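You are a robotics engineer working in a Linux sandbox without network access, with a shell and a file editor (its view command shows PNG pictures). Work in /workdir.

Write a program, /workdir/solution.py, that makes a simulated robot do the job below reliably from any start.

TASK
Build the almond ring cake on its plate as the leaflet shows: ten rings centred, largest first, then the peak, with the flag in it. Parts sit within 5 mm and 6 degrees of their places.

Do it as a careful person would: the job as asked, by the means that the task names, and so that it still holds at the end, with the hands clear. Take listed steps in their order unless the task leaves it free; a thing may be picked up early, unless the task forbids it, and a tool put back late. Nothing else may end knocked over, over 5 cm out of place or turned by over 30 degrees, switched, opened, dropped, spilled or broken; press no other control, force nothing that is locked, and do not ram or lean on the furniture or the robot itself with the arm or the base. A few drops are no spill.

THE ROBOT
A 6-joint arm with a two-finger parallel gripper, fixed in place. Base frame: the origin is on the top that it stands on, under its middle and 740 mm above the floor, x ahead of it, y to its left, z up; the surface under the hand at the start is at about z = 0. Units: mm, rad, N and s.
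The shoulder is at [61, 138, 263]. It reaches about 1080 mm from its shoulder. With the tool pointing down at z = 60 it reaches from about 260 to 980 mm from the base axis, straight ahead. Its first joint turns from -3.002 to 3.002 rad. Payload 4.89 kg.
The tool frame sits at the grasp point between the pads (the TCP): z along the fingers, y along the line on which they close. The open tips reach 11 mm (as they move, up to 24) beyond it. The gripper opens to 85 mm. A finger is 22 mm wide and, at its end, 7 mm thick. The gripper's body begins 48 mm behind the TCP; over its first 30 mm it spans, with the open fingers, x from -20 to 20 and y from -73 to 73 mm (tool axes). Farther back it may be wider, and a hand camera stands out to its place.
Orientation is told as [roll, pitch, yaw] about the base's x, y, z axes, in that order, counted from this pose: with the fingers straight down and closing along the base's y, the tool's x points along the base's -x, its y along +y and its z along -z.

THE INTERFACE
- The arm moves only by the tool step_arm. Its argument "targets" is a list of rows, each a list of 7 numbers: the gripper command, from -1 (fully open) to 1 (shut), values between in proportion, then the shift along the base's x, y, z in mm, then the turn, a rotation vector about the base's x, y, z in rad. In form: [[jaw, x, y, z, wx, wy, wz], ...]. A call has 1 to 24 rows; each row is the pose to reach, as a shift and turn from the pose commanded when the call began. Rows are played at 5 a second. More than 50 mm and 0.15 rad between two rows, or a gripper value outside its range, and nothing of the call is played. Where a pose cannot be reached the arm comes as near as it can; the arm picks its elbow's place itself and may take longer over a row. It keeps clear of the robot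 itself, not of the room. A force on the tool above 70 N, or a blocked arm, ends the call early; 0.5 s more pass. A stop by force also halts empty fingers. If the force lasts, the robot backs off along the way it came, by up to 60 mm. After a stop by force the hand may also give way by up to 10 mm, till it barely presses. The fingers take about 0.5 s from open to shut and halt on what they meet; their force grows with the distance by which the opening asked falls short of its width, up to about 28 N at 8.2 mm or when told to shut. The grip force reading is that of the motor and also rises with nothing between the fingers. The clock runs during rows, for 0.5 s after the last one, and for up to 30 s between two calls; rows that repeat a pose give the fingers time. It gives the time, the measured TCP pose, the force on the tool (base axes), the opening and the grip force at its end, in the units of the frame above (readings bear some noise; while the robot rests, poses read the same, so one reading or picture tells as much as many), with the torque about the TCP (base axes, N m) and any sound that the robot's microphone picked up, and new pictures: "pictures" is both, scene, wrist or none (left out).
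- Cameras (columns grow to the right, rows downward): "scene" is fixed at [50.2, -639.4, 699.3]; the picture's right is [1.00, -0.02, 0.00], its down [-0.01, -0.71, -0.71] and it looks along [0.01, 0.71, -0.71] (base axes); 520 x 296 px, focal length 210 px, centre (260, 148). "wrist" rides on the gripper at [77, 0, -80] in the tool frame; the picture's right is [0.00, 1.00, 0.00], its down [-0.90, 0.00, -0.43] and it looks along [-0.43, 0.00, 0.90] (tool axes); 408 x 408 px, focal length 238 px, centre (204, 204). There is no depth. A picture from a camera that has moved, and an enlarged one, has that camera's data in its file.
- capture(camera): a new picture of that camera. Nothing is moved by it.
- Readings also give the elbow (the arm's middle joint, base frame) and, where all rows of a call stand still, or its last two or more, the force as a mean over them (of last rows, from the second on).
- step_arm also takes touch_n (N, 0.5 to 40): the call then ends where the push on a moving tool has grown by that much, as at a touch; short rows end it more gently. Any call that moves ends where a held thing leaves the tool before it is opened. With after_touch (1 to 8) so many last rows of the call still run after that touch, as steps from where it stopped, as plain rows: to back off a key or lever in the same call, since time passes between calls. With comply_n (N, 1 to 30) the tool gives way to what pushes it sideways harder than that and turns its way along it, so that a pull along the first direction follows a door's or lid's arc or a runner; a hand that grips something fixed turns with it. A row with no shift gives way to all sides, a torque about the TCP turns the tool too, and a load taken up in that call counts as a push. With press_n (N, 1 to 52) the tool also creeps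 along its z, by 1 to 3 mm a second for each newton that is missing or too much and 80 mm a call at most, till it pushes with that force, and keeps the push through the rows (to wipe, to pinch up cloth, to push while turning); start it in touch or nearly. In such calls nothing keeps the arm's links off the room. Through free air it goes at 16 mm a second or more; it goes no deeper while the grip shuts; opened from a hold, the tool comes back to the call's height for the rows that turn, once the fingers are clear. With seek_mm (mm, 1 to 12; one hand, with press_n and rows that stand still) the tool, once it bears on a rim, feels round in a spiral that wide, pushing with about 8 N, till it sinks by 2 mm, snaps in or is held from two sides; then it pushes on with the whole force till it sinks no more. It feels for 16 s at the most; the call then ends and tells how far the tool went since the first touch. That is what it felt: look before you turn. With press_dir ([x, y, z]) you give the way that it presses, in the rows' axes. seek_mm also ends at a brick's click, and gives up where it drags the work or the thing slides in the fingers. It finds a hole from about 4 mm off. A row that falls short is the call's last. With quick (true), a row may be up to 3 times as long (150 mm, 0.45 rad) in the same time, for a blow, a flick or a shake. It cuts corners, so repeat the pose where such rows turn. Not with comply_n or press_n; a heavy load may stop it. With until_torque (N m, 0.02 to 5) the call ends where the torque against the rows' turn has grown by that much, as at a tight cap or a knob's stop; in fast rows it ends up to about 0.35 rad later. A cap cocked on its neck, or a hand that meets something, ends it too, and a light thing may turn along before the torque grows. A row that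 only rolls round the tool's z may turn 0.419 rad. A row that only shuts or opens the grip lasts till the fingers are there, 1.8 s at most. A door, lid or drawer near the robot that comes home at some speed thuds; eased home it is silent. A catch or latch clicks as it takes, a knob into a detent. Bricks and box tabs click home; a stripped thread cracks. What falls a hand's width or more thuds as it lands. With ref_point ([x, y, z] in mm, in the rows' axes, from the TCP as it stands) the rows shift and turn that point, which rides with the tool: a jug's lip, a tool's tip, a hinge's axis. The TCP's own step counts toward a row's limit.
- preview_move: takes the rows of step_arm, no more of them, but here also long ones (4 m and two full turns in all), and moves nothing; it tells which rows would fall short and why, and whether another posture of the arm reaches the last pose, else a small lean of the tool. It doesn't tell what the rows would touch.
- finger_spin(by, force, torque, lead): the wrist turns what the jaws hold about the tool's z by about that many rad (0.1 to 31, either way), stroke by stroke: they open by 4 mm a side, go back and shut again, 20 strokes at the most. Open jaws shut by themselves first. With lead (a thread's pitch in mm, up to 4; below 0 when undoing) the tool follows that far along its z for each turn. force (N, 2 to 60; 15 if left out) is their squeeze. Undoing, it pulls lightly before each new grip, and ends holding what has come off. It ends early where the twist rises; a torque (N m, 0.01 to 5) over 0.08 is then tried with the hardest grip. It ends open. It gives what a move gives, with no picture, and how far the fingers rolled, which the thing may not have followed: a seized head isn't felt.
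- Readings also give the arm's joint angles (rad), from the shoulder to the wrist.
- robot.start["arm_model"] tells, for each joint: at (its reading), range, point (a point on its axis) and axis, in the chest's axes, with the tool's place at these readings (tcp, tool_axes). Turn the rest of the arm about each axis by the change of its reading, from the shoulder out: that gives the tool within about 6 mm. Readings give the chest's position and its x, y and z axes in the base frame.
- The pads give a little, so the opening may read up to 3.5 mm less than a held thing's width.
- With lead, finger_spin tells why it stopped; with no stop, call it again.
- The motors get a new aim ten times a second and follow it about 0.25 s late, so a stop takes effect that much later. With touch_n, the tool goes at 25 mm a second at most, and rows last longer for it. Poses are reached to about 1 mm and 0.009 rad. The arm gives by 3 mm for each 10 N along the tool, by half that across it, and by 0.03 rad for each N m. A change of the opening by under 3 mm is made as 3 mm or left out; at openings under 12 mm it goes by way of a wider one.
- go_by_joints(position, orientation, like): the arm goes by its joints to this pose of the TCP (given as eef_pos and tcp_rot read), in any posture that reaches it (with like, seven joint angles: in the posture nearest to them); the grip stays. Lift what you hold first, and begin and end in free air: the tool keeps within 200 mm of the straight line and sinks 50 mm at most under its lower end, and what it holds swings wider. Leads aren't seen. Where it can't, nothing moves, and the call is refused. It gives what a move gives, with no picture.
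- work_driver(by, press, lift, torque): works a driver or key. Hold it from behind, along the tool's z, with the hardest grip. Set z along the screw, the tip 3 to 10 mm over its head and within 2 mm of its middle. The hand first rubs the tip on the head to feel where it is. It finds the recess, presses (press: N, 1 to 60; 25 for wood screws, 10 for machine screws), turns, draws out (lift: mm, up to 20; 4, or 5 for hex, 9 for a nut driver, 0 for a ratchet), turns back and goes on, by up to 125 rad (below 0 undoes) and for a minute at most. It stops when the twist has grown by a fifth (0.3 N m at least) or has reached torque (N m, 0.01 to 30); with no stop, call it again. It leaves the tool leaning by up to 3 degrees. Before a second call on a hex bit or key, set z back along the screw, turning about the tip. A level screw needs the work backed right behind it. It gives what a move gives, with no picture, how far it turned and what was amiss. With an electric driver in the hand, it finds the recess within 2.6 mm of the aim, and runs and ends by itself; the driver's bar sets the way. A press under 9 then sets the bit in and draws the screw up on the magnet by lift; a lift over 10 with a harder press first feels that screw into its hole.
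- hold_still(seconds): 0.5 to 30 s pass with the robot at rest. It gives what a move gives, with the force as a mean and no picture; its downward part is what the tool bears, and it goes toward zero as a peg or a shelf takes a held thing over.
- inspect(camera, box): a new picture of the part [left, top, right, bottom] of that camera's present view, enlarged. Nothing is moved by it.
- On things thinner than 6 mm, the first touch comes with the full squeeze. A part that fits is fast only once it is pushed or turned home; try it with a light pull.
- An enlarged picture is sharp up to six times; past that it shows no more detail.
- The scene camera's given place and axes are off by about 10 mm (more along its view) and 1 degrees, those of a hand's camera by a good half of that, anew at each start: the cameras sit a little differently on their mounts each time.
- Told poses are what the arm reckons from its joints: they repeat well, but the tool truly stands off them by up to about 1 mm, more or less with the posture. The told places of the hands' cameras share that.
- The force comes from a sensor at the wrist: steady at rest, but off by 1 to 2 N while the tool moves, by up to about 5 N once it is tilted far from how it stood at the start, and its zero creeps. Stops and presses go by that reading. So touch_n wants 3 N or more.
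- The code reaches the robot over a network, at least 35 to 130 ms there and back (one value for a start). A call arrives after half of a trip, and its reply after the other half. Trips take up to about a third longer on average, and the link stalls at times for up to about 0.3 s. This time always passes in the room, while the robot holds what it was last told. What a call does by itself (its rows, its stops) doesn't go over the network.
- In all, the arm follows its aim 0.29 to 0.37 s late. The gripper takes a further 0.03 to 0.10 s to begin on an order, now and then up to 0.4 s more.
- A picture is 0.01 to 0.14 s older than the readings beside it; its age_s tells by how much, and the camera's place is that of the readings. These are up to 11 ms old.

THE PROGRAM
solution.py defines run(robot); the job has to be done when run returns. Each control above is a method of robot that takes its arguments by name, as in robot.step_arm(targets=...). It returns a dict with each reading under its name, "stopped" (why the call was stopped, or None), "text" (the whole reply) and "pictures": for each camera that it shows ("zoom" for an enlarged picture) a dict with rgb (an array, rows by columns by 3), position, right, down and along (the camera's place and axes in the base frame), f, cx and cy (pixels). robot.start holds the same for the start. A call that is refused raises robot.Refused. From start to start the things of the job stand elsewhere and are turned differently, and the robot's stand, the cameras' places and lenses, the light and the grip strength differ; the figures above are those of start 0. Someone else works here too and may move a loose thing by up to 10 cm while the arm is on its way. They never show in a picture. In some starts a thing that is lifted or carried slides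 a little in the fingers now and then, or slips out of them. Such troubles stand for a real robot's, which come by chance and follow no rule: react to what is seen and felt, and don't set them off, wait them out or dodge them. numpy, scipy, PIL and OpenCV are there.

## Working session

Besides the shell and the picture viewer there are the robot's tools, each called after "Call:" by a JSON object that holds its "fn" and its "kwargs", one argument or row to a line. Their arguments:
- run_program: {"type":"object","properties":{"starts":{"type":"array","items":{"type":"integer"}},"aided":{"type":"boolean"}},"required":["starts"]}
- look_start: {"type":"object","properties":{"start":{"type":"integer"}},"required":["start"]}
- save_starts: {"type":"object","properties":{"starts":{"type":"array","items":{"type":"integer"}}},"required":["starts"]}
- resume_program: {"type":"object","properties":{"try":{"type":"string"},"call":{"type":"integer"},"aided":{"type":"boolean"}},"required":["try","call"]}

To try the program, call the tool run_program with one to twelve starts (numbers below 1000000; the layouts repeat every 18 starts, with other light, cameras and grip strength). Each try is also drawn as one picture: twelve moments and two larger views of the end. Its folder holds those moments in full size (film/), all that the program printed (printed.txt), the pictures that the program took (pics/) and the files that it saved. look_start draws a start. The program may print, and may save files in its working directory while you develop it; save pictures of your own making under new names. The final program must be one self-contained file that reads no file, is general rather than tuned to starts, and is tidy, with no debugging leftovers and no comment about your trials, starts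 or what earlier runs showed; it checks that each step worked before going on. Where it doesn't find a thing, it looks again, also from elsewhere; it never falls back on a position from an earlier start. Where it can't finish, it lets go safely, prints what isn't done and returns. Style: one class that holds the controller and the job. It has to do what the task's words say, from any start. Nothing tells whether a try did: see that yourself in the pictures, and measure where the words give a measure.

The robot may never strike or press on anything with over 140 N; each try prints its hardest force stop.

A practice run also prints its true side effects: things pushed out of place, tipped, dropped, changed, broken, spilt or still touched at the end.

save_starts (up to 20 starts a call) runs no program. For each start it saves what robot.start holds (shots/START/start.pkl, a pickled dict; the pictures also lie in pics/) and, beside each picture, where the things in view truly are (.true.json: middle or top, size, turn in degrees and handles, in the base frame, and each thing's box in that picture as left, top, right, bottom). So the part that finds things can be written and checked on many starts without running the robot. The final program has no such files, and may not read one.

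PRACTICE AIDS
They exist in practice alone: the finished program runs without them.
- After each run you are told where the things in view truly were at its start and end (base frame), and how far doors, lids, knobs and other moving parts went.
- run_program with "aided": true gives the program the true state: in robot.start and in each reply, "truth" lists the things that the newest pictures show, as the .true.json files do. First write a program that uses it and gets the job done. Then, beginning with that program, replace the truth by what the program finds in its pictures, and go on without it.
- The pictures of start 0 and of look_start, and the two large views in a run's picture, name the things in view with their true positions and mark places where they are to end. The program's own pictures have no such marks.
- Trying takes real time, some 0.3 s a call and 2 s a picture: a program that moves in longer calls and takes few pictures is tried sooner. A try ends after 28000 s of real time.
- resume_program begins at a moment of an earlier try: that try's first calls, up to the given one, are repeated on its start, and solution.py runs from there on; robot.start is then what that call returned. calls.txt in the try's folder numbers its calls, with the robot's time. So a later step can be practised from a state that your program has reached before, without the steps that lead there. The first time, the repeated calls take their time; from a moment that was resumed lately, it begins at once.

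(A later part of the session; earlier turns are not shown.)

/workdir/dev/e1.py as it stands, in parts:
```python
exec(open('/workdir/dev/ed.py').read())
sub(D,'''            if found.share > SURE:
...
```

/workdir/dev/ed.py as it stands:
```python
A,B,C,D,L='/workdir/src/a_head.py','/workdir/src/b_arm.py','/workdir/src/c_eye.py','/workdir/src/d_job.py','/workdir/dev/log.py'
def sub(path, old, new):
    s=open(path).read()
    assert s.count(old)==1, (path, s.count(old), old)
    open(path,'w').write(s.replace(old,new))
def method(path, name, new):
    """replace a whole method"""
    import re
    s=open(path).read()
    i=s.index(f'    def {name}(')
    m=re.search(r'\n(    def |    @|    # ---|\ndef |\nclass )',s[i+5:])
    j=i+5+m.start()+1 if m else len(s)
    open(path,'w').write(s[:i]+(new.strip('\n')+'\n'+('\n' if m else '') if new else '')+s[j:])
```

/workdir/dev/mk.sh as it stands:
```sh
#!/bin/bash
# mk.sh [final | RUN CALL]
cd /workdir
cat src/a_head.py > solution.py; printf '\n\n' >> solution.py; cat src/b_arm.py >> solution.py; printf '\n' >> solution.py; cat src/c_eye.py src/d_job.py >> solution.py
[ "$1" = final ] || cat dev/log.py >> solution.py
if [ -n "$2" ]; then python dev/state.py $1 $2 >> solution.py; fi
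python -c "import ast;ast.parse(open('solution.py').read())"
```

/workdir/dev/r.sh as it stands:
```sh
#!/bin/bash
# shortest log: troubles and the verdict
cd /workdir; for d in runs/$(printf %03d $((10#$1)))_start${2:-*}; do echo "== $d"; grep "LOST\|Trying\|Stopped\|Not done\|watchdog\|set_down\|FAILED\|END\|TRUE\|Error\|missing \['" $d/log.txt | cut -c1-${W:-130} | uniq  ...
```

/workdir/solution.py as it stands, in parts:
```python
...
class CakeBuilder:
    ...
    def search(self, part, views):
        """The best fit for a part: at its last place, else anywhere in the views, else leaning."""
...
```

```bash
cd /workdir; sed -n 1,141p src/c_eye.py; echo ......; sed -n 184,324p src/c_eye.py; echo .....; sed -n 371,390p src/c_eye.py
```

```text
    # ------------------------------------------------------------------ pictures

    def snap(self):
        return self.make_view(self.robot.capture(camera="wrist")["pictures"]["wrist"])

    def make_view(self, picture):
        told = camera_pose(picture)
        rgb = picture["rgb"] * self.gains
        red, green, blue = np.moveaxis(rgb, 2, 0)
        colours = np.dstack([brownness(rgb), red - 2 * green + blue, blue - 1.3 * red,
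                             brownness(140 * (rgb / 140) ** 1.7)])
        return Record(told=told, focal=picture["f"], colours=colours, red=red,
                      centre=np.array([picture["cx"], picture["cy"]]) - 0.5,
                      hand=told @ self.hand_in_camera, opening=self.reading["opening"])

    def camera(self, view):
        return view.told @ self.mount

    def project(self, view, points):
        seen = local(self.camera(view), points)
        return seen[..., :2] / np.maximum(seen[..., 2:], 1.0) * view.focal + view.centre

    def unproject(self, view, pixel, height):
        camera = self.camera(view)
        ray = camera[:3, :3] @ np.append((np.asarray(pixel) - view.centre) / view.focal, 1)
        return camera[:3, 3] + ray * (height - camera[2, 3]) / min(ray[2], -0.05)

    def mask(self, view, hulls):
        """A picture that is zero within the hulls of point sets, and one elsewhere."""
        free = np.ones(view.red.shape, np.float32)
        for points in hulls:
            pixels = np.clip(self.project(view, points), -9999, 9999).astype(np.int32)
            cv2.fillConvexPoly(free, cv2.convexHull(pixels), 0)
        return free

    def free_of_hand(self, view):
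        return self.mask(view, [carry_over(view.hand, box) for box in hand_boxes(view.opening)])

    def table_colours(self, view):
        """The view's colours without the hand and the leaflet's drawings."""
        free = self.free_of_hand(view)
        if self.leaflet is not None:
            sheet = grid((-LEAFLET_HALF, LEAFLET_HALF), [0], [0])
            sheet = carry_over(self.leaflet, np.vstack([sheet, sheet + LEAFLET_LENGTH * LEAFLET_SLOPE]))
            if local(self.camera(view), sheet)[:, 2].min() > 10:
                free *= self.mask(view, [sheet])
        return view.colours * free[..., None]

    def plan_view(self, view, image, corner, size, cell, height):
        """The image as it would lie on a level plane, in cells counted from a corner."""
        xs, ys = np.meshgrid(np.arange(size) * cell + corner[0], np.arange(size) * cell + corner[1])
        return sample(image, self.project(view, np.dstack([xs, ys, np.full(xs.shape, height)])))

    def viewpoint(self, target, distance, yaw, lean, side):
        """A clear tool pose that has the target in plain sight, turned as nearly as can be as asked."""
        heading = np.arctan2(*(target - self.arm.base)[1::-1])
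        choices = sorted(itertools.product((0, 0.4, -0.4, 0.9, -0.9, 1.5, -1.5), (0, 0.15, 0.3, 0.45, 0.6),
                                           (0, 50, 120)), key=lambda c: abs(c[0]) + 3 * c[1] + c[2] / 40)
        hands = []
        for turn, outward, farther in choices:
            hand = spin(heading, -outward) @ spin(yaw + turn, lean + SIGHT_UPRIGHT, side) @ TOOL_DOWN
            hand[:3, 3] = target - hand[:3, :3] @ (CAMERA_AT + (distance + farther) * CLEAR_SIGHT)
            hands.append(hand)
        return next((hand for hand, room in zip(hands, self.clearance(hands)) if room > 22), None)

    def look(self, *sights):
        """Pictures for (target, distance, yaw, lean, side), as far as the arm gets to take them."""
        views = []
        for sight in sights:
            hand = self.viewpoint(*sight)
            way = None if hand is None else self.route(self.hand, hand)
            if way is not None:
                self.play(way)
                views.append(self.snap())
        return views

    # ------------------------------------------------------------------ fitting outlines

    def stands_out(self, part, eye, points, channels):
        """Which lines of sight pass by the other baked parts, and do not end under the plate."""
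        free = np.ones(len(points), bool)
        sight = unit(points - eye)
        if part is not self.plate:
            top = self.plate.pose[:3, 3] - eye
            crossings = sight * top[2] / np.minimum(sight[:, 2:], -0.01)
            free = (points[:, 2] > PLATE_TOP - 4) | (np.linalg.norm(crossings - top, axis=1) > PLATE_RADIUS)
        for other in self.things(but=part) + [self.held] * (self.held not in (None, part)):
            middle = other.pose[:3, 3] + RING_HEIGHT / 2 * UP - eye
            depths = sight @ middle
            near = free & (channels != RED) & (middle @ middle - depths ** 2 < (other.radius + 8) ** 2)
            if other is not self.plate and near.any():
                depths = depths[near, None] + np.arange(-other.radius - 8, other.radius + 8, 3.0)
                probes = eye + sight[near, None] * depths[..., None]
                free[near] = (part_distance(other, probes, exact=True) > (other is self.flag)).all(1)
        return free

    def edges(self, view, part, frame, reach):
        """Seeks the part's outline in a view, up to reach on either side of where frame puts it."""
        eye = self.camera(view)[:3, 3]
        model, normals, channels = outline(part, local(frame, eye))
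        points, normals = carry_over(frame, model), normals @ frame[:3, :3].T
        pixel = max(local(self.camera(view), frame[:3, 3])[2], 40) / view.focal
        half = int(np.ceil(max(reach / pixel, 1.5) * 2))
        offsets = np.arange(-half - 6, half + 7) * pixel / 2
        pixels = self.project(view, points[:, None] + normals[:, None] * offsets[:, None])
        free = sample(self.free_of_hand(view), pixels) > 0.99
        rows = np.arange(len(points))
        values = sample(view.colours, pixels)[rows, :, channels]
        if part.kind in ("ring", "peak"):
            values = ndimage.grey_closing(values, (1, int(3.0 / pixel) | 1))      # fills in the icing
        if part is self.plate:
            width = max(2.0, 2.4 / pixel)
            drop = -ndimage.gaussian_filter1d(values, width, axis=1, order=2) * width ** 2
            plain = drop > 4.5
        else:
            drop = -ndimage.gaussian_filter1d(values, 1.5, axis=1, order=1) * 5
            plain = (drop > 14) & (np.roll(ndimage.maximum_filter1d(values, 5, axis=1), 3, axis=1) > 40)
        usable = ndimage.minimum_filter1d(free, 9, axis=1)
        seen = usable[:, half + 6].copy()
        seen[seen] = self.stands_out(part, eye, (points + 2.5 * pixel * normals)[seen], channels[seen])
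        crest = (drop >= np.roll(drop, 1, axis=1)) & (drop >= np.roll(drop, -1, axis=1))
        strength = np.where(usable & crest & plain, drop, 0)
        strength *= 1 - 0.5 * (offsets / offsets[-7]) ** 2
        best = strength[:, 6:-6].argmax(1) + 6
        before, at, after = (drop[rows, best + shift] for shift in (-1, 0, 1))
        fine = np.clip((before - after) / (2 * np.minimum(before - 2 * at + after, -1e-6)), -0.5, 0.5)
        found = seen & (strength[rows, best] > 0)
        places = points + normals * (offsets[best] + fine * pixel / 2)[:, None]
        return Record(model=model[found], normals=normals[found], places=places[found], pixel=pixel,
                      seen=seen.sum(), total=len(points), view=view)

    @staticmethod
    def misses(edges, frame):
        return ((edges.places - carry_over(frame, edges.model)) * edges.normals).sum(1)

    def agreement(self, part, view, frame):
        """How many outline points a view could show, and how many of them it does show."""
        edges = self.edges(view, part, frame, 2.0)
        slack = 0.6 * edges.pixel + (0.9 if part is self.peak else 0.45)      # icing frays the peak's outline
        return edges.seen, (abs(self.misses(edges, frame)) < slack).sum()

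......
        tilted = self.fit(part, views, start, reach, ANYHOW)
        return tilted if tilted.share > flat.share + 0.1 else flat

    def convincing(self, part, fit):
        """Whether a fit leaves no need to try others. A round part on its seat can only lie level."""
        on_seat = part is not self.flag and np.linalg.norm(fit.pose[:3, 3] - self.seat(part)) < 6
        return fit.share > (SURE if on_seat and fit.seen > 60 else CERTAIN)

    def has_slid(self, before, after):
        """Whether the held part's markings have left the pixels that they had in an earlier view."""
        part, cover = self.held, np.zeros(before.red.shape, np.float32)
        centres = carry_over(before.hand @ self.hold, part.body[:, :3])
        radii = (part.body[:, 3] + 1) * before.focal / local(self.camera(before), centres)[:, 2].clip(30)
        for pixel, radius in zip(self.project(before, centres).astype(int).tolist(), radii):
            cv2.circle(cover, pixel, int(radius), 1, -1)
        marks = []
        for view in (before, after):
            tint = view.colours[..., RED if part is self.flag else BAKED].clip(0) / (view.red + 20)
            marks.append(cv2.morphologyEx(cv2.GaussianBlur(tint, (0, 0), 0.7), cv2.MORPH_BLACKHAT,
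                                          np.ones((15, 15) if part is self.flag else (7, 7), np.uint8)))
        marked = (marks[0] > 0.2) & (cover * self.free_of_hand(before) > 0)
        self.kept = np.minimum(marks[1][marked] / marks[0][marked], 1).sum() / max(marked.sum(), 1), marked.sum()
        return np.minimum(marks[1][marked] / marks[0][marked], 1).sum() < 0.58 * marked.sum()

    # ------------------------------------------------------------------ finding things

    def round_guesses(self, part, view, height):
        """Places on a level where the view shows something like this round part."""
        cell, eye = 2.0, self.camera(view)[:3, 3]
        size = int(2.3 * max(eye[2] - height, 20) / cell)
        corner = self.unproject(view, view.centre * (1, 0.7), height)[:2] - size * cell / 2
        plate = part.kind == "plate"
        image = self.table_colours(view)[..., BLUE if plate else BAKED]
        plan = self.plan_view(view, image, corner, size, cell, height + (0 if plate else 9))
        inner, outer = -20 if part is self.peak else part.radius - RING_WALL, part.radius
        if plate:
            plan = 5 * np.clip(cv2.morphologyEx(plan, cv2.MORPH_TOPHAT, np.ones((5, 5), np.uint8)), 0, 30)
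            inner, outer = PLATE_LINE - 3, PLATE_LINE + 3
        steps = np.arange(-(outer // cell) - 6, outer // cell + 7) * cell
        radius = np.hypot(*np.meshgrid(steps, steps))
        on = (radius >= inner) & (radius <= outer)
        off = (radius >= inner - 9) & (radius <= outer + 9) & ((radius < inner - 2) | (radius > outer + 2))
        response = cv2.filter2D(plan, -1, on / on.sum() - off / off.sum())
        guesses = []
        for _ in range(3):
            row, column = np.unravel_index(response.argmax(), response.shape)
            if response[row, column] < 18:
                break
            guesses.append(pose((corner[0] + column * cell, corner[1] + row * cell, height)))
            cv2.circle(response, (int(column), int(row)), 8, 0, -1)
        return guesses

    def flag_guesses(self, view, views, heights):
        """Poses, lying or standing, that put the flag's cloth on a red patch of one of the views."""
        red = cv2.GaussianBlur(self.table_colours(view)[..., RED], (0, 0), 1.0)
        patches = cv2.morphologyEx((red > 55).astype(np.uint8), cv2.MORPH_CLOSE, np.ones((9, 9), np.uint8))
        _, _, stats, middles = cv2.connectedComponentsWithStats(patches)
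        largest = np.argsort(-stats[1:, cv2.CC_STAT_AREA])[:3] + 1
        attitudes = [(0, 0)] + list(itertools.product((-np.pi / 2, np.pi / 2), (-0.4, 0, 0.4)))
        turns = np.array([spin(yaw, 0, tip) @ spin(roll)
                          for yaw in np.radians(range(0, 360, 8)) for tip, roll in attitudes])
        marks = ((RED, 1, grid((7, 21, 29), [0], (19, 34))),
                 (RED, -1, np.vstack([grid([14], [0], (19, 26.5, 34)), grid((7, 25), [0], (10, 26.5, 43))])),
                 (BAKED, 1, grid([0], [0], (-20, -13, -3, 3))),
                 (BAKED, -0.5, grid((-8, 8), [0], (-20, -14))))
        images = [cv2.GaussianBlur(each.colours, (0, 0), 1.0) for each in views]
        scored = []
        for middle, height in itertools.product(middles[largest], heights):
            frames = turns.copy()
            frames[:, :3, 3] = self.unproject(view, middle, height) - turns[:, :3, :3] @ CLOTH_MIDDLE
            score = np.where(frames[:, 2, 3] > 0, 0.0, -np.inf)
            for (channel, sign, points), (each, image) in itertools.product(marks, zip(views, images)):
                places = points @ frames[:, :3, :3].transpose(0, 2, 1) + frames[:, None, :3, 3]
                score += sign * np.clip(sample(image, self.project(each, places))[..., channel], 0, 150).mean(1)
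            scored += [(score[index], frames[index]) for index in np.argsort(-score)[:2]]
        return [frame for _, frame in sorted(scored, key=lambda pair: -pair[0])[:3]]

    def showing(self, views, frame):
        """Those of the views whose picture takes in a place."""
        return [view for view in views
                if (abs(self.project(view, frame[:3, 3]) - view.centre) < view.centre).all()]

    def spot(self, part, views, levels=(BOARD_TOP,)):
        """Fits for a part that lies on one of the levels or near its last place, the best first."""
        guesses = [] if part.pose is None else [part.pose]
        for view in views:
            if part.kind == "flag":
                heights = [level + up for level in levels for up in (-4, 4, 14)]
                heights.append(HOLDER_TOP + BEAD_HALF + CLOTH_MIDDLE[2])
                heights += [carry_over(frame, CLOTH_MIDDLE)[2] for frame in guesses[:1]]
                guesses += self.flag_guesses(view, views, heights)
                continue
            for guess in (guess for level in levels for guess in self.round_guesses(part, view, level)):
                if all(np.linalg.norm(guess[:3, 3] - other[:3, 3]) > 5 for other in guesses):
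                    guesses.append(guess)
        fits = []
        for guess in guesses:
            showing = self.showing(views, guess)
            if showing:
                fits.append(self.settle(part, showing, guess, 4.0 if part is self.flag else 8.0))
        return sorted((fit for fit in fits if self.possible(part, fit.pose)), key=lambda fit: -fit.share)

    def possible(self, part, frame):
        """Whether a part could be there without sinking into the table, the plate or the cake."""
        if part is self.plate:
            return True
        body = carry_over(frame, part.body[:, :3])
        gaps = [part_distance(other, body, exact=True) for other in [self.plate] + self.parts[:self.level]
                if other is not part]
        return (np.min(gaps + [body[:, 2]], axis=0) - part.body[:, 3]).min() > -4.5

    def find_leaflet(self, views):
        """Finds the leaflet by its rows of brown drawings between blank gutters."""
        cell, size, pad = 7.0, 290, 45
        corner = np.array([-450.0, -1015.0])
        images = [cv2.GaussianBlur(np.clip(view.colours[..., BAKED], 0, 70), (0, 0), 1.5) for view in views]
        plans = {way: [self.plan_view(view, image, corner, size, cell, way * LEAFLET_SLOPE[2])
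                       for view, image in zip(views, images)] for way in LEAFLET_DRAWINGS}
        masks = {way: [self.plan_view(view, self.free_of_hand(view), corner, size, cell, way * LEAFLET_SLOPE[2])
                       for view in views] for way in LEAFLET_DRAWINGS}

        def shifted(plan, shift):
            column, row = np.round(shift[:2] / cell).astype(int) + pad
            return plan[..., row:row + size - 2 * pad, column:column + size - 2 * pad]

        inks = {way: np.array(plans[way]) * masks[way] for way in plans}
        blanks = {way: np.where(np.array(masks[way]) > 0.99, plans[way], 70).astype(np.float32) for way in plans}
        best, leaflet = 0.0, None
        for yaw in np.radians(np.arange(0, 360, 2.5)):
            turn, score = spin(yaw)[:3, :3], 0.0
            gutter = turn[:, 0] * LEAFLET_GUTTER
            for way, xs in LEAFLET_DRAWINGS.items():
                for x in xs:
                    place = turn @ (way * LEAFLET_SLOPE + (x, 0, 0))
                    blank = np.maximum(shifted(blanks[way], place - gutter), shifted(blanks[way], place + gutter))
                    score = score + np.maximum((shifted(inks[way], place) - blank).max(0), 0)
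            if score.max() > best:
                row, column = np.unravel_index(score.argmax(), score.shape)
                best, leaflet = score.max(), pose((*(corner + (np.array([column, row]) + pad) * cell), 0)) @ spin(yaw)
        return leaflet if best > 15 * sum(len(xs) for xs in LEAFLET_DRAWINGS.values()) else None

.....
            for view, start in zip(views, starts):
                camera = self.camera(view)
                edges = self.edges(view, self.plate, camera @ start if scale > 1 else frame, 2.5)
                misses, normals = self.misses(edges, frame), edges.normals @ camera[:3, :3]
                slopes = np.hstack([edges.normals, -normals, -np.cross(local(camera, edges.places), normals)])
                weights = 0.3 / (1 + (misses / scale) ** 2) / min(scale, 0.5) ** 2
                matrix += slopes.T @ (slopes * weights[:, None])
                vector += slopes.T @ (misses * weights)
            state += np.linalg.solve(matrix, vector)
            self.mount = pose(state[3:6], state[6:])
        self.plate.pose = pose(origin + state[:3])
        counts = np.array([self.agreement(self.plate, view, self.plate.pose) for view in views])
        return np.sort(counts[:, 1] / np.maximum(counts[:, 0], 50))[1]       # one view may be too faint
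```

```bash
cd /workdir; grep -n "kept" -B6 -A6 dev/log.py | head -50; sed -n 236,270p dev/log.py
```

```text
97-            return view
98-        self.say("  hold", "same" if old is self.hold else f"SLID {self.hold[:3, 3] - old[:3, 3]} {np.degrees(tilt_of(d)):.0f}deg", self.best(self.held), "| was", self.vs(self.held, self.hand @ old).split(" t")[-1], "F", self.reading["gripper_force"])
99-        return view
100-
101-    def has_slid(self, before, after):
102-        r = super().has_slid(before, after)
103:        self.say("  hover", "SLID" if r else "same", f"{self.kept[0]:.2f}/{self.kept[1]}", self.vs(self.held, self.hand @ self.hold))
104-        return r
105-
106-    def find_mouth(self, view):
107-        old = self.peak.pose[:2, 3].copy()
108-        r = super().find_mouth(view)
109-        self.say("  mouth", r, self.peak.pose[:2, 3] - old, f"headroom {headroom(self.hold):.1f}")


def logged_run(robot):
    def stuck(*_):
        raise SystemError("stuck")
    try:
        signal.signal(signal.SIGVTALRM, stuck)
    except ValueError:
        print("no watchdog")
        signal.setitimer = lambda *a: None
    counting = Counting(robot)
    if STATE:
        import base64
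        state = pickle.loads(base64.b64decode(STATE))
        counting.start = {**state["start"], **robot.start, "pictures": robot.capture(camera="wrist")["pictures"]}
    b = Logged(counting)
    if STATE:
        b.restore(state)
    try:
        b.work()
    except Exception:
        traceback.print_exc(file=__import__("sys").stdout)
    b.say("END level", b.level, f"cpu {time.process_time():.0f}")
    b.verdict()
    signal.setitimer(signal.ITIMER_VIRTUAL, 0)
```

```bash
cd /workdir; cat > /tmp/e.py <<'E'
exec(open('/workdir/dev/ed.py').read())
sub(C,'''        self.kept = np.minimum(marks[1][marked] / marks[0][marked], 1).sum() / max(marked.sum(), 1), marked.sum()
''','')
sub(L,''' f"{self.kept[0]:.2f}/{self.kept[1]}",''','')
E
python3 /tmp/e.py; dev/mk.sh
```

```text
(no output)
```

Call:
{"fn": "run_program", "kwargs": {
  "starts": [76,77,80,81,82,83,85,86,87,88],
  "aided": true
}}

```text
start 76: the program ran to its end; ended at 747 s after 364 calls; force stops 0; side effects: none; picture: runs/051_start76/film.png
truly, at the start (base frame, mm): footed cake plate middle [563.0, 4.0, 15.0], turned 45.0 degrees; almond ring middle [424.0, -357.0, 16.0], turned 45.0 degrees; almond ring middle [967.0, 174.0, 16.0], turned -115.0 degrees; almond ring middle [205.0, -268.0, 14.0], turned 175.0 degrees; almond ring middle [595.0, -251.0, 16.0], turned -97.0 degrees; almond ring middle [833.0, 36.0, 16.0], turned -71.0 degrees; almond ring middle [785.0, 333.0, 16.0], turned 33.0 degrees; almond ring middle [774.0, 174.0, 16.0], turned 45.0 degrees; almond ring middle [467.0, -138.0, 16.0], turned -50.0 degrees; almond ring middle [342.0, -124.0, 16.0], turned -84.0 degrees; almond ring middle [727.0, 81.0, 16.0], turned 45.0 degrees; almond peak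 middle [720.0, 246.0, 21.0], turned 141.0 degrees; cake flag middle [693.0, 140.0, 12.0], turned 127.0 degrees; ring cake leaflet middle [361.0, 177.0, 133.0], turned 50.0 degrees; right cooling board middle [817.0, 166.0, 14.0], turned 45.0 degrees
truly, at the end (base frame, mm): footed cake plate middle [563.0, 4.0, 15.0], turned 45.0 degrees; almond ring middle [564.0, 5.0, 38.0], turned 75.0 degrees; almond ring middle [564.0, 5.0, 54.0], turned -114.0 degrees; almond ring middle [564.0, 5.0, 70.0], turned -156.0 degrees; almond ring middle [563.0, 5.0, 86.0], turned -77.0 degrees; almond ring middle [564.0, 4.0, 102.0], turned -71.0 degrees; almond ring middle [564.0, 4.0, 118.0], turned 14.0 degrees; almond ring middle [564.0, 4.0, 134.0], turned 34.0 degrees; almond ring middle [564.0, 4.0, 150.0], turned -18.0 degrees; almond ring middle [563.0, 4.0, 166.0], turned -54.0 degrees; almond ring middle [564.0, 4.0, 182.0], turned 35.0 degrees; almond peak middle [565.0, 4.0, 202.0], turned 111.0 degrees; cake flag middle [554.0, -4.0, 229.0], turned -140.0 degrees; ring cake leaflet middle [364.0, 177.0, 133.0], turned 50.0 degrees

start 77: the program ran to its end; ended at 806 s after 371 calls; force stops 0; side effects: none; picture: runs/051_start77/film.png
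truly, at the start (base frame, mm): footed cake plate middle [557.0, 19.0, 15.0], turned 40.0 degrees; almond ring middle [371.0, -410.0, 16.0], turned 25.0 degrees; almond ring middle [976.0, 129.0, 16.0], turned 166.0 degrees; almond ring middle [212.0, -264.0, 15.0], turned 163.0 degrees; almond ring middle [577.0, -248.0, 16.0], turned -149.0 degrees; almond ring middle [825.0, 19.0, 16.0], turned 45.0 degrees; almond ring middle [855.0, 277.0, 16.0], turned -146.0 degrees; almond ring middle [774.0, 174.0, 16.0], turned 45.0 degrees; almond ring middle [469.0, -147.0, 16.0], turned -108.0 degrees; almond ring middle [345.0, -123.0, 16.0], turned -150.0 degrees; almond ring middle [727.0, 81.0, 16.0], turned 45.0 degrees; almond peak middle [728.0, 240.0, 21.0], turned -91.0 degrees; cake flag middle [690.0, 117.0, 12.0], turned -69.0 degrees; ring cake leaflet middle [387.0, 208.0, 133.0], turned 41.0 degrees; right cooling board middle [817.0, 166.0, 14.0], turned 45.0 degrees; left cooling board middle [408.0, -229.0, 4.0], turned 45.0 degrees
truly, at the end (base frame, mm): footed cake plate middle [557.0, 19.0, 15.0], turned 40.0 degrees; almond ring middle [556.0, 18.0, 38.0], turned 75.0 degrees; almond ring middle [557.0, 18.0, 54.0], turned -145.0 degrees; almond ring middle [557.0, 17.0, 70.0], turned -167.0 degrees; almond ring middle [556.0, 18.0, 86.0], turned -129.0 degrees; almond ring middle [557.0, 17.0, 102.0], turned 45.0 degrees; almond ring middle [558.0, 18.0, 118.0], turned -165.0 degrees; almond ring middle [557.0, 18.0, 134.0], turned 35.0 degrees; almond ring middle [557.0, 18.0, 150.0], turned -75.0 degrees; almond ring middle [557.0, 18.0, 166.0], turned -120.0 degrees; almond ring middle [557.0, 17.0, 182.0], turned 44.0 degrees; almond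 peak middle [558.0, 18.0, 202.0], turned -111.0 degrees; cake flag middle [546.0, 13.0, 229.0], turned -156.0 degrees; ring cake leaflet middle [388.0, 209.0, 133.0], turned 40.0 degrees

start 80: the program ran to its end; ended at 742 s after 340 calls; force stops 0; side effects: none; picture: runs/051_start80/film.png
truly, at the start (base frame, mm): footed cake plate middle [566.0, 14.0, 15.0], turned 45.0 degrees; almond ring middle [392.0, -420.0, 16.0], turned 156.0 degrees; almond ring middle [924.0, 151.0, 16.0], turned 50.0 degrees; almond ring middle [205.0, -274.0, 14.0], turned 145.0 degrees; almond ring middle [577.0, -275.0, 16.0], turned -165.0 degrees; almond ring middle [853.0, 7.0, 16.0], turned 152.0 degrees; almond ring middle [805.0, 314.0, 16.0], turned 50.0 degrees; almond ring middle [783.0, 168.0, 16.0], turned 50.0 degrees; almond ring middle [446.0, -176.0, 16.0], turned 158.0 degrees; almond ring middle [419.0, -47.0, 16.0], turned -54.0 degrees; almond ring middle [708.0, 122.0, 16.0], turned 154.0 degrees; almond peak middle [713.0, 241.0, 21.0], turned 50.0 degrees; cake flag middle [888.0, 275.0, 12.0], turned -138.0 degrees; ring cake leaflet middle [421.0, 236.0, 133.0], turned 44.0 degrees; right cooling board middle [825.0, 165.0, 14.0], turned 50.0 degrees
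truly, at the end (base frame, mm): footed cake plate middle [566.0, 14.0, 15.0], turned 45.0 degrees; almond ring middle [566.0, 16.0, 38.0], turned -174.0 degrees; almond ring middle [565.0, 14.0, 54.0], turned -10.0 degrees; almond ring middle [566.0, 14.0, 70.0], turned 175.0 degrees; almond ring middle [567.0, 14.0, 86.0], turned -146.0 degrees; almond ring middle [566.0, 15.0, 102.0], turned 152.0 degrees; almond ring middle [565.0, 15.0, 118.0], turned 30.0 degrees; almond ring middle [566.0, 15.0, 134.0], turned 39.0 degrees; almond ring middle [566.0, 15.0, 150.0], turned 179.0 degrees; almond ring middle [566.0, 14.0, 166.0], turned -35.0 degrees; almond ring middle [565.0, 15.0, 182.0], turned 143.0 degrees; almond peak middle [567.0, 15.0, 203.0], turned 29.0 degrees; cake flag middle [556.0, 6.0, 229.0], turned -143.0 degrees; ring cake leaflet middle [431.0, 245.0, 133.0], turned 44.0 degrees

start 81: the program ran to its end; ended at 818 s after 387 calls; force stops 0; side effects: none; picture: runs/051_start81/film.png
truly, at the start (base frame, mm): footed cake plate middle [569.0, 11.0, 15.0], turned 48.0 degrees; almond ring middle [395.0, -438.0, 14.0], turned -122.0 degrees; almond ring middle [974.0, 154.0, 16.0], turned 122.0 degrees; almond ring middle [302.0, -221.0, 16.0], turned 136.0 degrees; almond ring middle [583.0, -263.0, 16.0], turned 22.0 degrees; almond ring middle [848.0, 26.0, 16.0], turned 49.0 degrees; almond ring middle [807.0, 304.0, 16.0], turned -132.0 degrees; almond ring middle [786.0, 176.0, 16.0], turned 49.0 degrees; almond ring middle [472.0, -191.0, 16.0], turned -46.0 degrees; almond ring middle [378.0, -87.0, 16.0], turned 116.0 degrees; almond ring middle [745.0, 81.0, 16.0], turned 49.0 degrees; almond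 peak middle [869.0, 248.0, 21.0], turned 150.0 degrees; cake flag middle [647.0, 168.0, 12.0], turned -68.0 degrees; left cooling board middle [414.0, -237.0, 4.0], turned 45.0 degrees; ring cake leaflet middle [411.0, 219.0, 133.0], turned 53.0 degrees
truly, at the end (base frame, mm): footed cake plate middle [569.0, 11.0, 15.0], turned 48.0 degrees; almond ring middle [569.0, 11.0, 38.0], turned -81.0 degrees; almond ring middle [569.0, 12.0, 54.0], turned 33.0 degrees; almond ring middle [569.0, 12.0, 70.0], turned -174.0 degrees; almond ring middle [570.0, 11.0, 86.0], turned 42.0 degrees; almond ring middle [570.0, 10.0, 102.0], turned 50.0 degrees; almond ring middle [570.0, 11.0, 118.0], turned -152.0 degrees; almond ring middle [570.0, 11.0, 134.0], turned 39.0 degrees; almond ring middle [570.0, 11.0, 150.0], turned -15.0 degrees; almond ring middle [570.0, 11.0, 166.0], turned 136.0 degrees; almond ring middle [569.0, 11.0, 182.0], turned 40.0 degrees; almond peak middle [569.0, 11.0, 203.0], turned 128.0 degrees; cake flag middle [560.0, 1.0, 229.0], turned -134.0 degrees; ring cake leaflet middle [408.0, 223.0, 133.0], turned 53.0 degrees

start 82: the program ran to its end; ended at 805 s after 390 calls; force stops 0; side effects: none; picture: runs/051_start82/film.png
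truly, at the start (base frame, mm): footed cake plate middle [561.0, 34.0, 15.0], turned 47.0 degrees; almond ring middle [358.0, -426.0, 15.0], turned -25.0 degrees; almond ring middle [937.0, 188.0, 16.0], turned 135.0 degrees; almond ring middle [219.0, -261.0, 16.0], turned 176.0 degrees; almond ring middle [564.0, -318.0, 16.0], turned 25.0 degrees; almond ring middle [823.0, 46.0, 16.0], turned -107.0 degrees; almond ring middle [818.0, 297.0, 16.0], turned -156.0 degrees; almond ring middle [774.0, 174.0, 16.0], turned 45.0 degrees; almond ring middle [443.0, -242.0, 16.0], turned -61.0 degrees; almond ring middle [357.0, -129.0, 16.0], turned 142.0 degrees; almond ring middle [684.0, 120.0, 16.0], turned 29.0 degrees; almond peak middle [719.0, 229.0, 21.0], turned 100.0 degrees; cake flag middle [661.0, 187.0, 42.0], turned 45.0 degrees; ring cake leaflet middle [372.0, 160.0, 133.0], turned 42.0 degrees; right cooling board middle [817.0, 166.0, 14.0], turned 45.0 degrees
truly, at the end (base frame, mm): footed cake plate middle [561.0, 34.0, 15.0], turned 47.0 degrees; almond ring middle [561.0, 34.0, 38.0], turned 17.0 degrees; almond ring middle [561.0, 35.0, 54.0], turned 85.0 degrees; almond ring middle [562.0, 33.0, 70.0], turned -152.0 degrees; almond ring middle [562.0, 35.0, 86.0], turned 53.0 degrees; almond ring middle [561.0, 35.0, 102.0], turned -105.0 degrees; almond ring middle [561.0, 34.0, 118.0], turned -176.0 degrees; almond ring middle [562.0, 34.0, 134.0], turned 35.0 degrees; almond ring middle [562.0, 34.0, 150.0], turned -41.0 degrees; almond ring middle [561.0, 34.0, 166.0], turned 161.0 degrees; almond ring middle [560.0, 34.0, 182.0], turned -70.0 degrees; almond peak middle [562.0, 34.0, 203.0], turned 81.0 degrees; cake flag middle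 [576.0, 32.0, 229.0], turned -7.0 degrees; ring cake leaflet middle [371.0, 159.0, 133.0], turned 42.0 degrees

start 83: the program ran to its end; ended at 857 s after 419 calls; force stops 0; side effects: none; picture: runs/051_start83/film.png
truly, at the start (base frame, mm): footed cake plate middle [601.0, 49.0, 15.0], turned 45.0 degrees; almond ring middle [414.0, -372.0, 16.0], turned -43.0 degrees; almond ring middle [964.0, 202.0, 16.0], turned 46.0 degrees; almond ring middle [323.0, -192.0, 16.0], turned 43.0 degrees; almond ring middle [621.0, -252.0, 16.0], turned 174.0 degrees; almond ring middle [871.0, 56.0, 16.0], turned 131.0 degrees; almond ring middle [826.0, 379.0, 16.0], turned 137.0 degrees; almond ring middle [894.0, 302.0, 16.0], turned -47.0 degrees; almond ring middle [449.0, -141.0, 16.0], turned 97.0 degrees; almond ring middle [433.0, 1.0, 16.0], turned -40.0 degrees; almond ring middle [704.0, 184.0, 16.0], turned -16.0 degrees; almond peak middle [791.0, 281.0, 21.0], turned -65.0 degrees; cake flag middle [639.0, 227.0, 12.0], turned 155.0 degrees; ring cake leaflet middle [373.0, 191.0, 133.0], turned 48.0 degrees; right cooling board middle [838.0, 210.0, 14.0], turned 46.0 degrees
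truly, at the end (base frame, mm): footed cake plate middle [601.0, 49.0, 15.0], turned 45.0 degrees; almond ring middle [602.0, 50.0, 38.0], turned 7.0 degrees; almond ring middle [600.0, 49.0, 54.0], turned -14.0 degrees; almond ring middle [602.0, 50.0, 70.0], turned 64.0 degrees; almond ring middle [602.0, 49.0, 86.0], turned -164.0 degrees; almond ring middle [603.0, 50.0, 102.0], turned 136.0 degrees; almond ring middle [602.0, 49.0, 118.0], turned 115.0 degrees; almond ring middle [602.0, 50.0, 134.0], turned -107.0 degrees; almond ring middle [602.0, 50.0, 150.0], turned 117.0 degrees; almond ring middle [601.0, 49.0, 166.0], turned -39.0 degrees; almond ring middle [601.0, 50.0, 182.0], turned -26.0 degrees; almond peak middle [602.0, 49.0, 203.0], turned -86.0 degrees; cake flag middle [590.0, 42.0, 229.0], turned -148.0 degrees; ring cake leaflet middle [373.0, 191.0, 133.0], turned 47.0 degrees

start 85: the program ran to its end; ended at 794 s after 369 calls; force stops 0; side effects: none; picture: runs/051_start85/film.png
truly, at the start (base frame, mm): footed cake plate middle [548.0, 12.0, 15.0], turned 46.0 degrees; almond ring middle [360.0, -384.0, 16.0], turned 42.0 degrees; almond ring middle [969.0, 153.0, 16.0], turned -6.0 degrees; almond ring middle [286.0, -230.0, 16.0], turned 45.0 degrees; almond ring middle [579.0, -227.0, 16.0], turned -111.0 degrees; almond ring middle [807.0, 37.0, 16.0], turned 113.0 degrees; almond ring middle [788.0, 331.0, 16.0], turned 87.0 degrees; almond ring middle [774.0, 173.0, 16.0], turned 45.0 degrees; almond ring middle [437.0, -260.0, 16.0], turned 40.0 degrees; almond ring middle [371.0, -99.0, 16.0], turned 143.0 degrees; almond ring middle [714.0, 99.0, 16.0], turned 65.0 degrees; almond peak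 middle [711.0, 251.0, 21.0], turned 45.0 degrees; cake flag middle [919.0, 315.0, 6.0], turned 132.0 degrees; ring cake leaflet middle [337.0, 158.0, 133.0], turned 51.0 degrees; right cooling board middle [817.0, 166.0, 14.0], turned 45.0 degrees
truly, at the end (base frame, mm): footed cake plate middle [548.0, 12.0, 15.0], turned 46.0 degrees; almond ring middle [548.0, 12.0, 38.0], turned 90.0 degrees; almond ring middle [547.0, 12.0, 54.0], turned -94.0 degrees; almond ring middle [547.0, 13.0, 70.0], turned 64.0 degrees; almond ring middle [549.0, 12.0, 86.0], turned -90.0 degrees; almond ring middle [549.0, 11.0, 102.0], turned 112.0 degrees; almond ring middle [548.0, 13.0, 118.0], turned 67.0 degrees; almond ring middle [548.0, 12.0, 134.0], turned 35.0 degrees; almond ring middle [548.0, 12.0, 150.0], turned 61.0 degrees; almond ring middle [547.0, 12.0, 166.0], turned 162.0 degrees; almond ring middle [548.0, 12.0, 182.0], turned 54.0 degrees; almond peak middle [548.0, 12.0, 203.0], turned 24.0 degrees; cake flag middle [538.0, 2.0, 229.0], turned -137.0 degrees; ring cake leaflet middle [340.0, 156.0, 133.0], turned 50.0 degrees

start 86: the program ran to its end; ended at 722 s after 346 calls; force stops 0; side effects: none; picture: runs/051_start86/film.png
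truly, at the start (base frame, mm): footed cake plate middle [555.0, 19.0, 15.0], turned 46.0 degrees; almond ring middle [409.0, -426.0, 15.0], turned -37.0 degrees; almond ring middle [975.0, 155.0, 16.0], turned 12.0 degrees; almond ring middle [226.0, -275.0, 15.0], turned -148.0 degrees; almond ring middle [560.0, -270.0, 16.0], turned -164.0 degrees; almond ring middle [825.0, 19.0, 16.0], turned 45.0 degrees; almond ring middle [835.0, 269.0, 16.0], turned -34.0 degrees; almond ring middle [774.0, 173.0, 16.0], turned 45.0 degrees; almond ring middle [462.0, -129.0, 16.0], turned 152.0 degrees; almond ring middle [342.0, -76.0, 16.0], turned 41.0 degrees; almond ring middle [694.0, 115.0, 16.0], turned -105.0 degrees; almond peak middle [711.0, 251.0, 21.0], turned 45.0 degrees; cake flag middle [661.0, 187.0, 42.0], turned 45.0 degrees; ring cake leaflet middle [375.0, 168.0, 133.0], turned 46.0 degrees; blue t-shirt middle [588.0, 622.0, 37.0], its own corners (two of the hem, then the upper outer ends) [[630.0, 643.0, 5.0], [595.0, 601.0, 5.0], [532.0, 539.0, 5.0], [584.0, 691.0, 5.0]], the middle of its top edge [566.0, 602.0, 61.0], 19% lying open; washing basin middle [590.0, 612.0, 43.0], turned 45.0 degrees
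truly, at the end (base frame, mm): footed cake plate middle [555.0, 19.0, 15.0], turned 46.0 degrees; almond ring middle [555.0, 19.0, 38.0], turned 14.0 degrees; almond ring middle [555.0, 20.0, 54.0], turned -78.0 degrees; almond ring middle [555.0, 21.0, 70.0], turned -119.0 degrees; almond ring middle [556.0, 19.0, 86.0], turned -146.0 degrees; almond ring middle [557.0, 19.0, 102.0], turned 43.0 degrees; almond ring middle [555.0, 19.0, 118.0], turned -53.0 degrees; almond ring middle [556.0, 20.0, 134.0], turned 35.0 degrees; almond ring middle [555.0, 20.0, 150.0], turned 170.0 degrees; almond ring middle [555.0, 20.0, 166.0], turned 73.0 degrees; almond ring middle [555.0, 20.0, 182.0], turned -126.0 degrees; almond peak middle [554.0, 19.0, 203.0], turned 7.0 degrees; cake flag middle [568.0, 17.0, 229.0], turned -10.0 degrees; ring cake leaflet middle [377.0, 168.0, 133.0], turned 47.0 degrees

start 87: the program ran to its end; ended at 810 s after 375 calls; force stops 0; side effects: none; picture: runs/051_start87/film.png
truly, at the start (base frame, mm): footed cake plate middle [563.0, 22.0, 15.0], turned 38.0 degrees; almond ring middle [458.0, -401.0, 16.0], turned -152.0 degrees; almond ring middle [943.0, 157.0, 16.0], turned 45.0 degrees; almond ring middle [197.0, -285.0, 14.0], turned -73.0 degrees; almond ring middle [544.0, -255.0, 16.0], turned 46.0 degrees; almond ring middle [825.0, 19.0, 16.0], turned 45.0 degrees; almond ring middle [810.0, 327.0, 16.0], turned 88.0 degrees; almond ring middle [774.0, 174.0, 16.0], turned 45.0 degrees; almond ring middle [402.0, -185.0, 16.0], turned -120.0 degrees; almond ring middle [345.0, -88.0, 16.0], turned -117.0 degrees; almond ring middle [694.0, 116.0, 16.0], turned -86.0 degrees; almond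 peak middle [711.0, 251.0, 21.0], turned 45.0 degrees; cake flag middle [911.0, 49.0, 12.0], turned 123.0 degrees; ring cake leaflet middle [365.0, 167.0, 133.0], turned 42.0 degrees; right cooling board middle [817.0, 166.0, 14.0], turned 45.0 degrees
truly, at the end (base frame, mm): footed cake plate middle [563.0, 22.0, 15.0], turned 38.0 degrees; almond ring middle [563.0, 21.0, 38.0], turned -122.0 degrees; almond ring middle [562.0, 22.0, 54.0], turned -35.0 degrees; almond ring middle [562.0, 23.0, 70.0], turned -44.0 degrees; almond ring middle [563.0, 22.0, 86.0], turned 66.0 degrees; almond ring middle [563.0, 22.0, 102.0], turned 45.0 degrees; almond ring middle [562.0, 22.0, 118.0], turned 68.0 degrees; almond ring middle [562.0, 22.0, 134.0], turned 35.0 degrees; almond ring middle [563.0, 22.0, 150.0], turned -90.0 degrees; almond ring middle [563.0, 22.0, 166.0], turned -87.0 degrees; almond ring middle [563.0, 22.0, 182.0], turned -99.0 degrees; almond peak middle [563.0, 22.0, 203.0], turned 24.0 degrees; cake flag middle [552.0, 14.0, 229.0], turned -140.0 degrees; ring cake leaflet middle [366.0, 166.0, 133.0], turned 42.0 degrees

start 88: the program ran to its end; ended at 929 s after 433 calls; force stops 0; side effects: none; picture: runs/051_start88/film.png
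truly, at the start (base frame, mm): footed cake plate middle [601.0, -40.0, 15.0], turned -132.0 degrees; almond ring middle [397.0, -367.0, 16.0], turned 42.0 degrees; almond ring middle [957.0, 144.0, 16.0], turned -130.0 degrees; almond ring middle [194.0, -250.0, 15.0], turned 70.0 degrees; almond ring middle [528.0, -261.0, 16.0], turned 42.0 degrees; almond ring middle [825.0, 19.0, 16.0], turned 45.0 degrees; almond ring middle [812.0, 330.0, 16.0], turned -114.0 degrees; almond ring middle [787.0, 162.0, 16.0], turned 116.0 degrees; almond ring middle [415.0, -194.0, 16.0], turned 42.0 degrees; almond ring middle [389.0, -112.0, 16.0], turned -140.0 degrees; almond ring middle [942.0, 309.0, 8.0], turned 11.0 degrees; almond peak middle [865.0, 216.0, 21.0], turned 88.0 degrees; cake flag middle [706.0, 117.0, 12.0], turned 136.0 degrees; ring cake leaflet middle [401.0, 195.0, 133.0], turned 47.0 degrees; right cooling board middle [817.0, 166.0, 14.0], turned 45.0 degrees
truly, at the end (base frame, mm): footed cake plate middle [601.0, -40.0, 15.0], turned -132.0 degrees; almond ring middle [601.0, -41.0, 38.0], turned 81.0 degrees; almond ring middle [600.0, -40.0, 54.0], turned 149.0 degrees; almond ring middle [601.0, -41.0, 70.0], turned 99.0 degrees; almond ring middle [602.0, -41.0, 86.0], turned 61.0 degrees; almond ring middle [601.0, -40.0, 102.0], turned 34.0 degrees; almond ring middle [601.0, -40.0, 118.0], turned -142.0 degrees; almond ring middle [601.0, -41.0, 134.0], turned 99.0 degrees; almond ring middle [601.0, -40.0, 150.0], turned 63.0 degrees; almond ring middle [601.0, -40.0, 166.0], turned -119.0 degrees; almond ring middle [601.0, -41.0, 182.0], turned -18.0 degrees; almond peak middle [601.0, -40.0, 203.0], turned 80.0 degrees; cake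 flag middle [588.0, -45.0, 229.0], turned -158.0 degrees; ring cake leaflet middle [403.0, 194.0, 133.0], turned 47.0 degrees
```

```bash
cd /workdir; dev/r.sh 51
```

```text
== runs/051_start76
[747s p128 c363] END level 12 cpu 31
TRUE off/z/tilt 1/0/0 1/0/0 1/0/0 1/0/0 1/0/0 1/0/0 1/0/0 1/0/0 0/0/0 1/0/0 2/-0/0 2/0/0
== runs/051_start77
[531s p95 c254]   LOST 50 mm ring [556.9, 17.5, 220.8] stopped in row 16: the held thing left the tool; the commanded pose is now 
Trying again: the 50 mm ring slipped out of the fingers.
[806s p134 c370] END level 12 cpu 33
TRUE off/z/tilt 1/0/0 1/0/0 2/0/0 1/0/0 2/0/0 1/0/0 1/0/0 1/0/0 1/0/0 2/0/0 1/-0/0 2/0/0
== runs/051_start80
[742s p124 c339] END level 12 cpu 31
TRUE off/z/tilt 2/0/0 1/0/0 0/0/0 1/0/0 1/0/0 1/0/0 1/0/0 1/0/0 0/0/0 1/0/0 1/0/0 2/0/0
== runs/051_start81
Trying again: the 120 mm ring has moved.
[817s p138 c386] END level 12 cpu 32
TRUE off/z/tilt 0/0/0 1/0/0 1/0/0 1/0/0 1/0/0 1/0/0 1/0/0 1/0/0 1/0/0 0/0/0 0/0/0 1/0/0
== runs/051_start82
[139s p22 c61]   LOST 140 mm ring [299.7, -441.7, 63.9] stopped in row 5: the held thing left the tool; the commanded pose is now 
Trying again: the 140 mm ring slipped out of the fingers.
[169s p27 c78]   set_down calls 3 None
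Trying again: the 130 mm ring has moved.
Trying again: the 100 mm ring has slid in the fingers.
[805s p139 c389] END level 12 cpu 34
TRUE off/z/tilt 0/0/0 1/0/0 1/0/0 1/0/0 1/0/0 0/0/0 1/0/0 1/0/0 0/0/0 1/0/0 1/0/0 1/0/0
== runs/051_start83
[314s p54 c153]   LOST 100 mm ring [760.7, 88.9, 66.1] stopped in row 5: the held thing left the tool; the commanded pose is now t
Trying again: the 100 mm ring slipped out of the fingers.
Trying again: the 80 mm ring has slid in the fingers.
Trying again: the peak has slid in the fingers.
[857s p148 c418] END level 12 cpu 37
TRUE off/z/tilt 1/0/0 1/0/0 1/0/0 1/0/0 2/0/0 1/0/0 1/0/0 1/0/0 0/0/0 1/0/0 1/0/0 1/0/0
== runs/051_start85
Trying again: the 140 mm ring has slid in the fingers.
[794s p130 c368] END level 12 cpu 31
TRUE off/z/tilt 0/0/0 1/0/0 1/0/0 1/0/0 1/0/0 1/0/0 0/0/0 0/0/0 1/0/0 0/0/0 0/0/0 1/0/0
== runs/051_start86
[722s p125 c345] END level 12 cpu 30
TRUE off/z/tilt 0/0/0 1/0/0 2/0/0 1/0/0 2/0/0 0/0/0 1/0/0 1/0/0 1/0/0 1/0/0 1/0/0 1/0/0
== runs/051_start87
Trying again: the 50 mm ring has moved.
[810s p133 c374] END level 12 cpu 33
TRUE off/z/tilt 1/0/0 1/0/0 1/0/0 0/0/0 0/0/0 1/0/0 1/0/0 0/0/0 0/0/0 0/0/0 0/0/0 1/0/0
== runs/051_start88
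[235s p38 c105]   LOST 120 mm ring [483.0, -147.2, 70.0] stopped in row 15: the held thing left the tool; the commanded pose is no
Trying again: the 120 mm ring slipped out of the fingers.
[640s p115 c312]   LOST flag [680.2, 95.1, 67.6] stopped in row 5: the held thing left the tool; the commanded pose is now the mea
Trying again: the flag slipped out of the fingers.
Trying again: something is in the way of the fingers at the flag.
[929s p152 c432] END level 12 cpu 39
TRUE off/z/tilt 1/0/0 1/0/0 1/0/0 1/0/0 0/0/0 0/0/0 1/0/0 0/0/0 0/0/0 1/0/0 0/0/0 0/0/0
```

View /workdir/runs/051_start88/film.png

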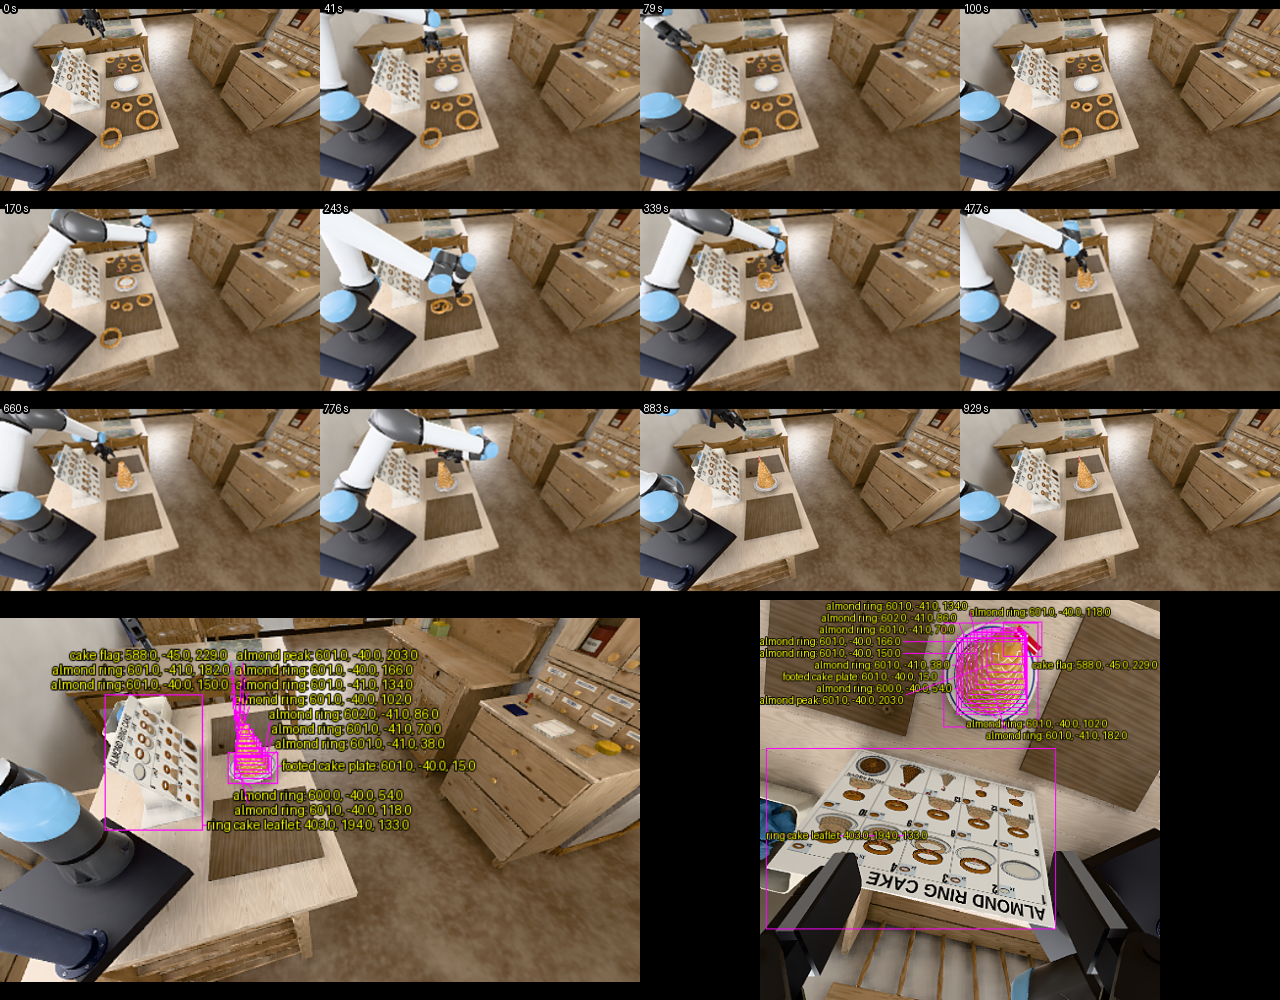

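```bash
cd /workdir; dev/mk.sh final; awk '{print length}' solution.py | sort -n | awk '{c[$1>120?">120":($1>110?">110":($1>100?">100":"ok"))]++} END{for(k in c) print k,c[k]}'; awk 'length>115{print FILENAME":"NR": "length}' solution.py; python3 -m pyflakes solution.py 2>&1 | head; python3 - <<'E'
import ast,re
s=open('/workdir/solution.py').read()
t=ast.parse(s)
names=[]
for n in ast.walk(t):
    if isinstance(n,ast.FunctionDef): names.append(n.name)
for n in t.body:
    if isinstance(n,ast.Assign):
        for x in ast.walk(n.targets[0]):
            if isinstance(x,ast.Name): names.append(x.id)
for n in names:
    if len(re.findall(r'\b'+n+r'\b',s))<2: print('unused',n)
for a in set(re.findall(r'self\.(\w+) =',s)):
    if len(re.findall(r'self\.'+a+r'\b',s))<2: print('attr',a)
for f in ast.walk(t):
    if isinstance(f,ast.FunctionDef):
        st={x.id for x in ast.walk(f) if isinstance(x,ast.Name) and isinstance(x.ctx,ast.Store)}|{a.arg for a in f.args.args}
        ld={x.id for x in ast.walk(f) if isinstance(x,ast.Name) and isinstance(x.ctx,ast.Load)}
        if st-ld-{'_','self'}: print(f.name,st-ld-{'_','self'})
for k in set(re.findall(r'\b(\w+)=',' '.join(re.findall(r'Record\((?:[^()]|\((?:[^()]|\((?:[^()]|\([^()]*\))*\))*\))*\)',s)))):
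    if not re.search(r'\.'+k+r'\b',s): print('field',k)
E
grep -n -i "truth\|open(\|pickle\|debug\|trial\|start 0" solution.py
```

```text
>100 108
>110 23
ok 1428
solution.py:731: 118
solution.py:896: 118
solution.py:1323: 116
python3.13: No module named pyflakes
unused wrap
unused run
unused __init__
field total
field axis
field view
```

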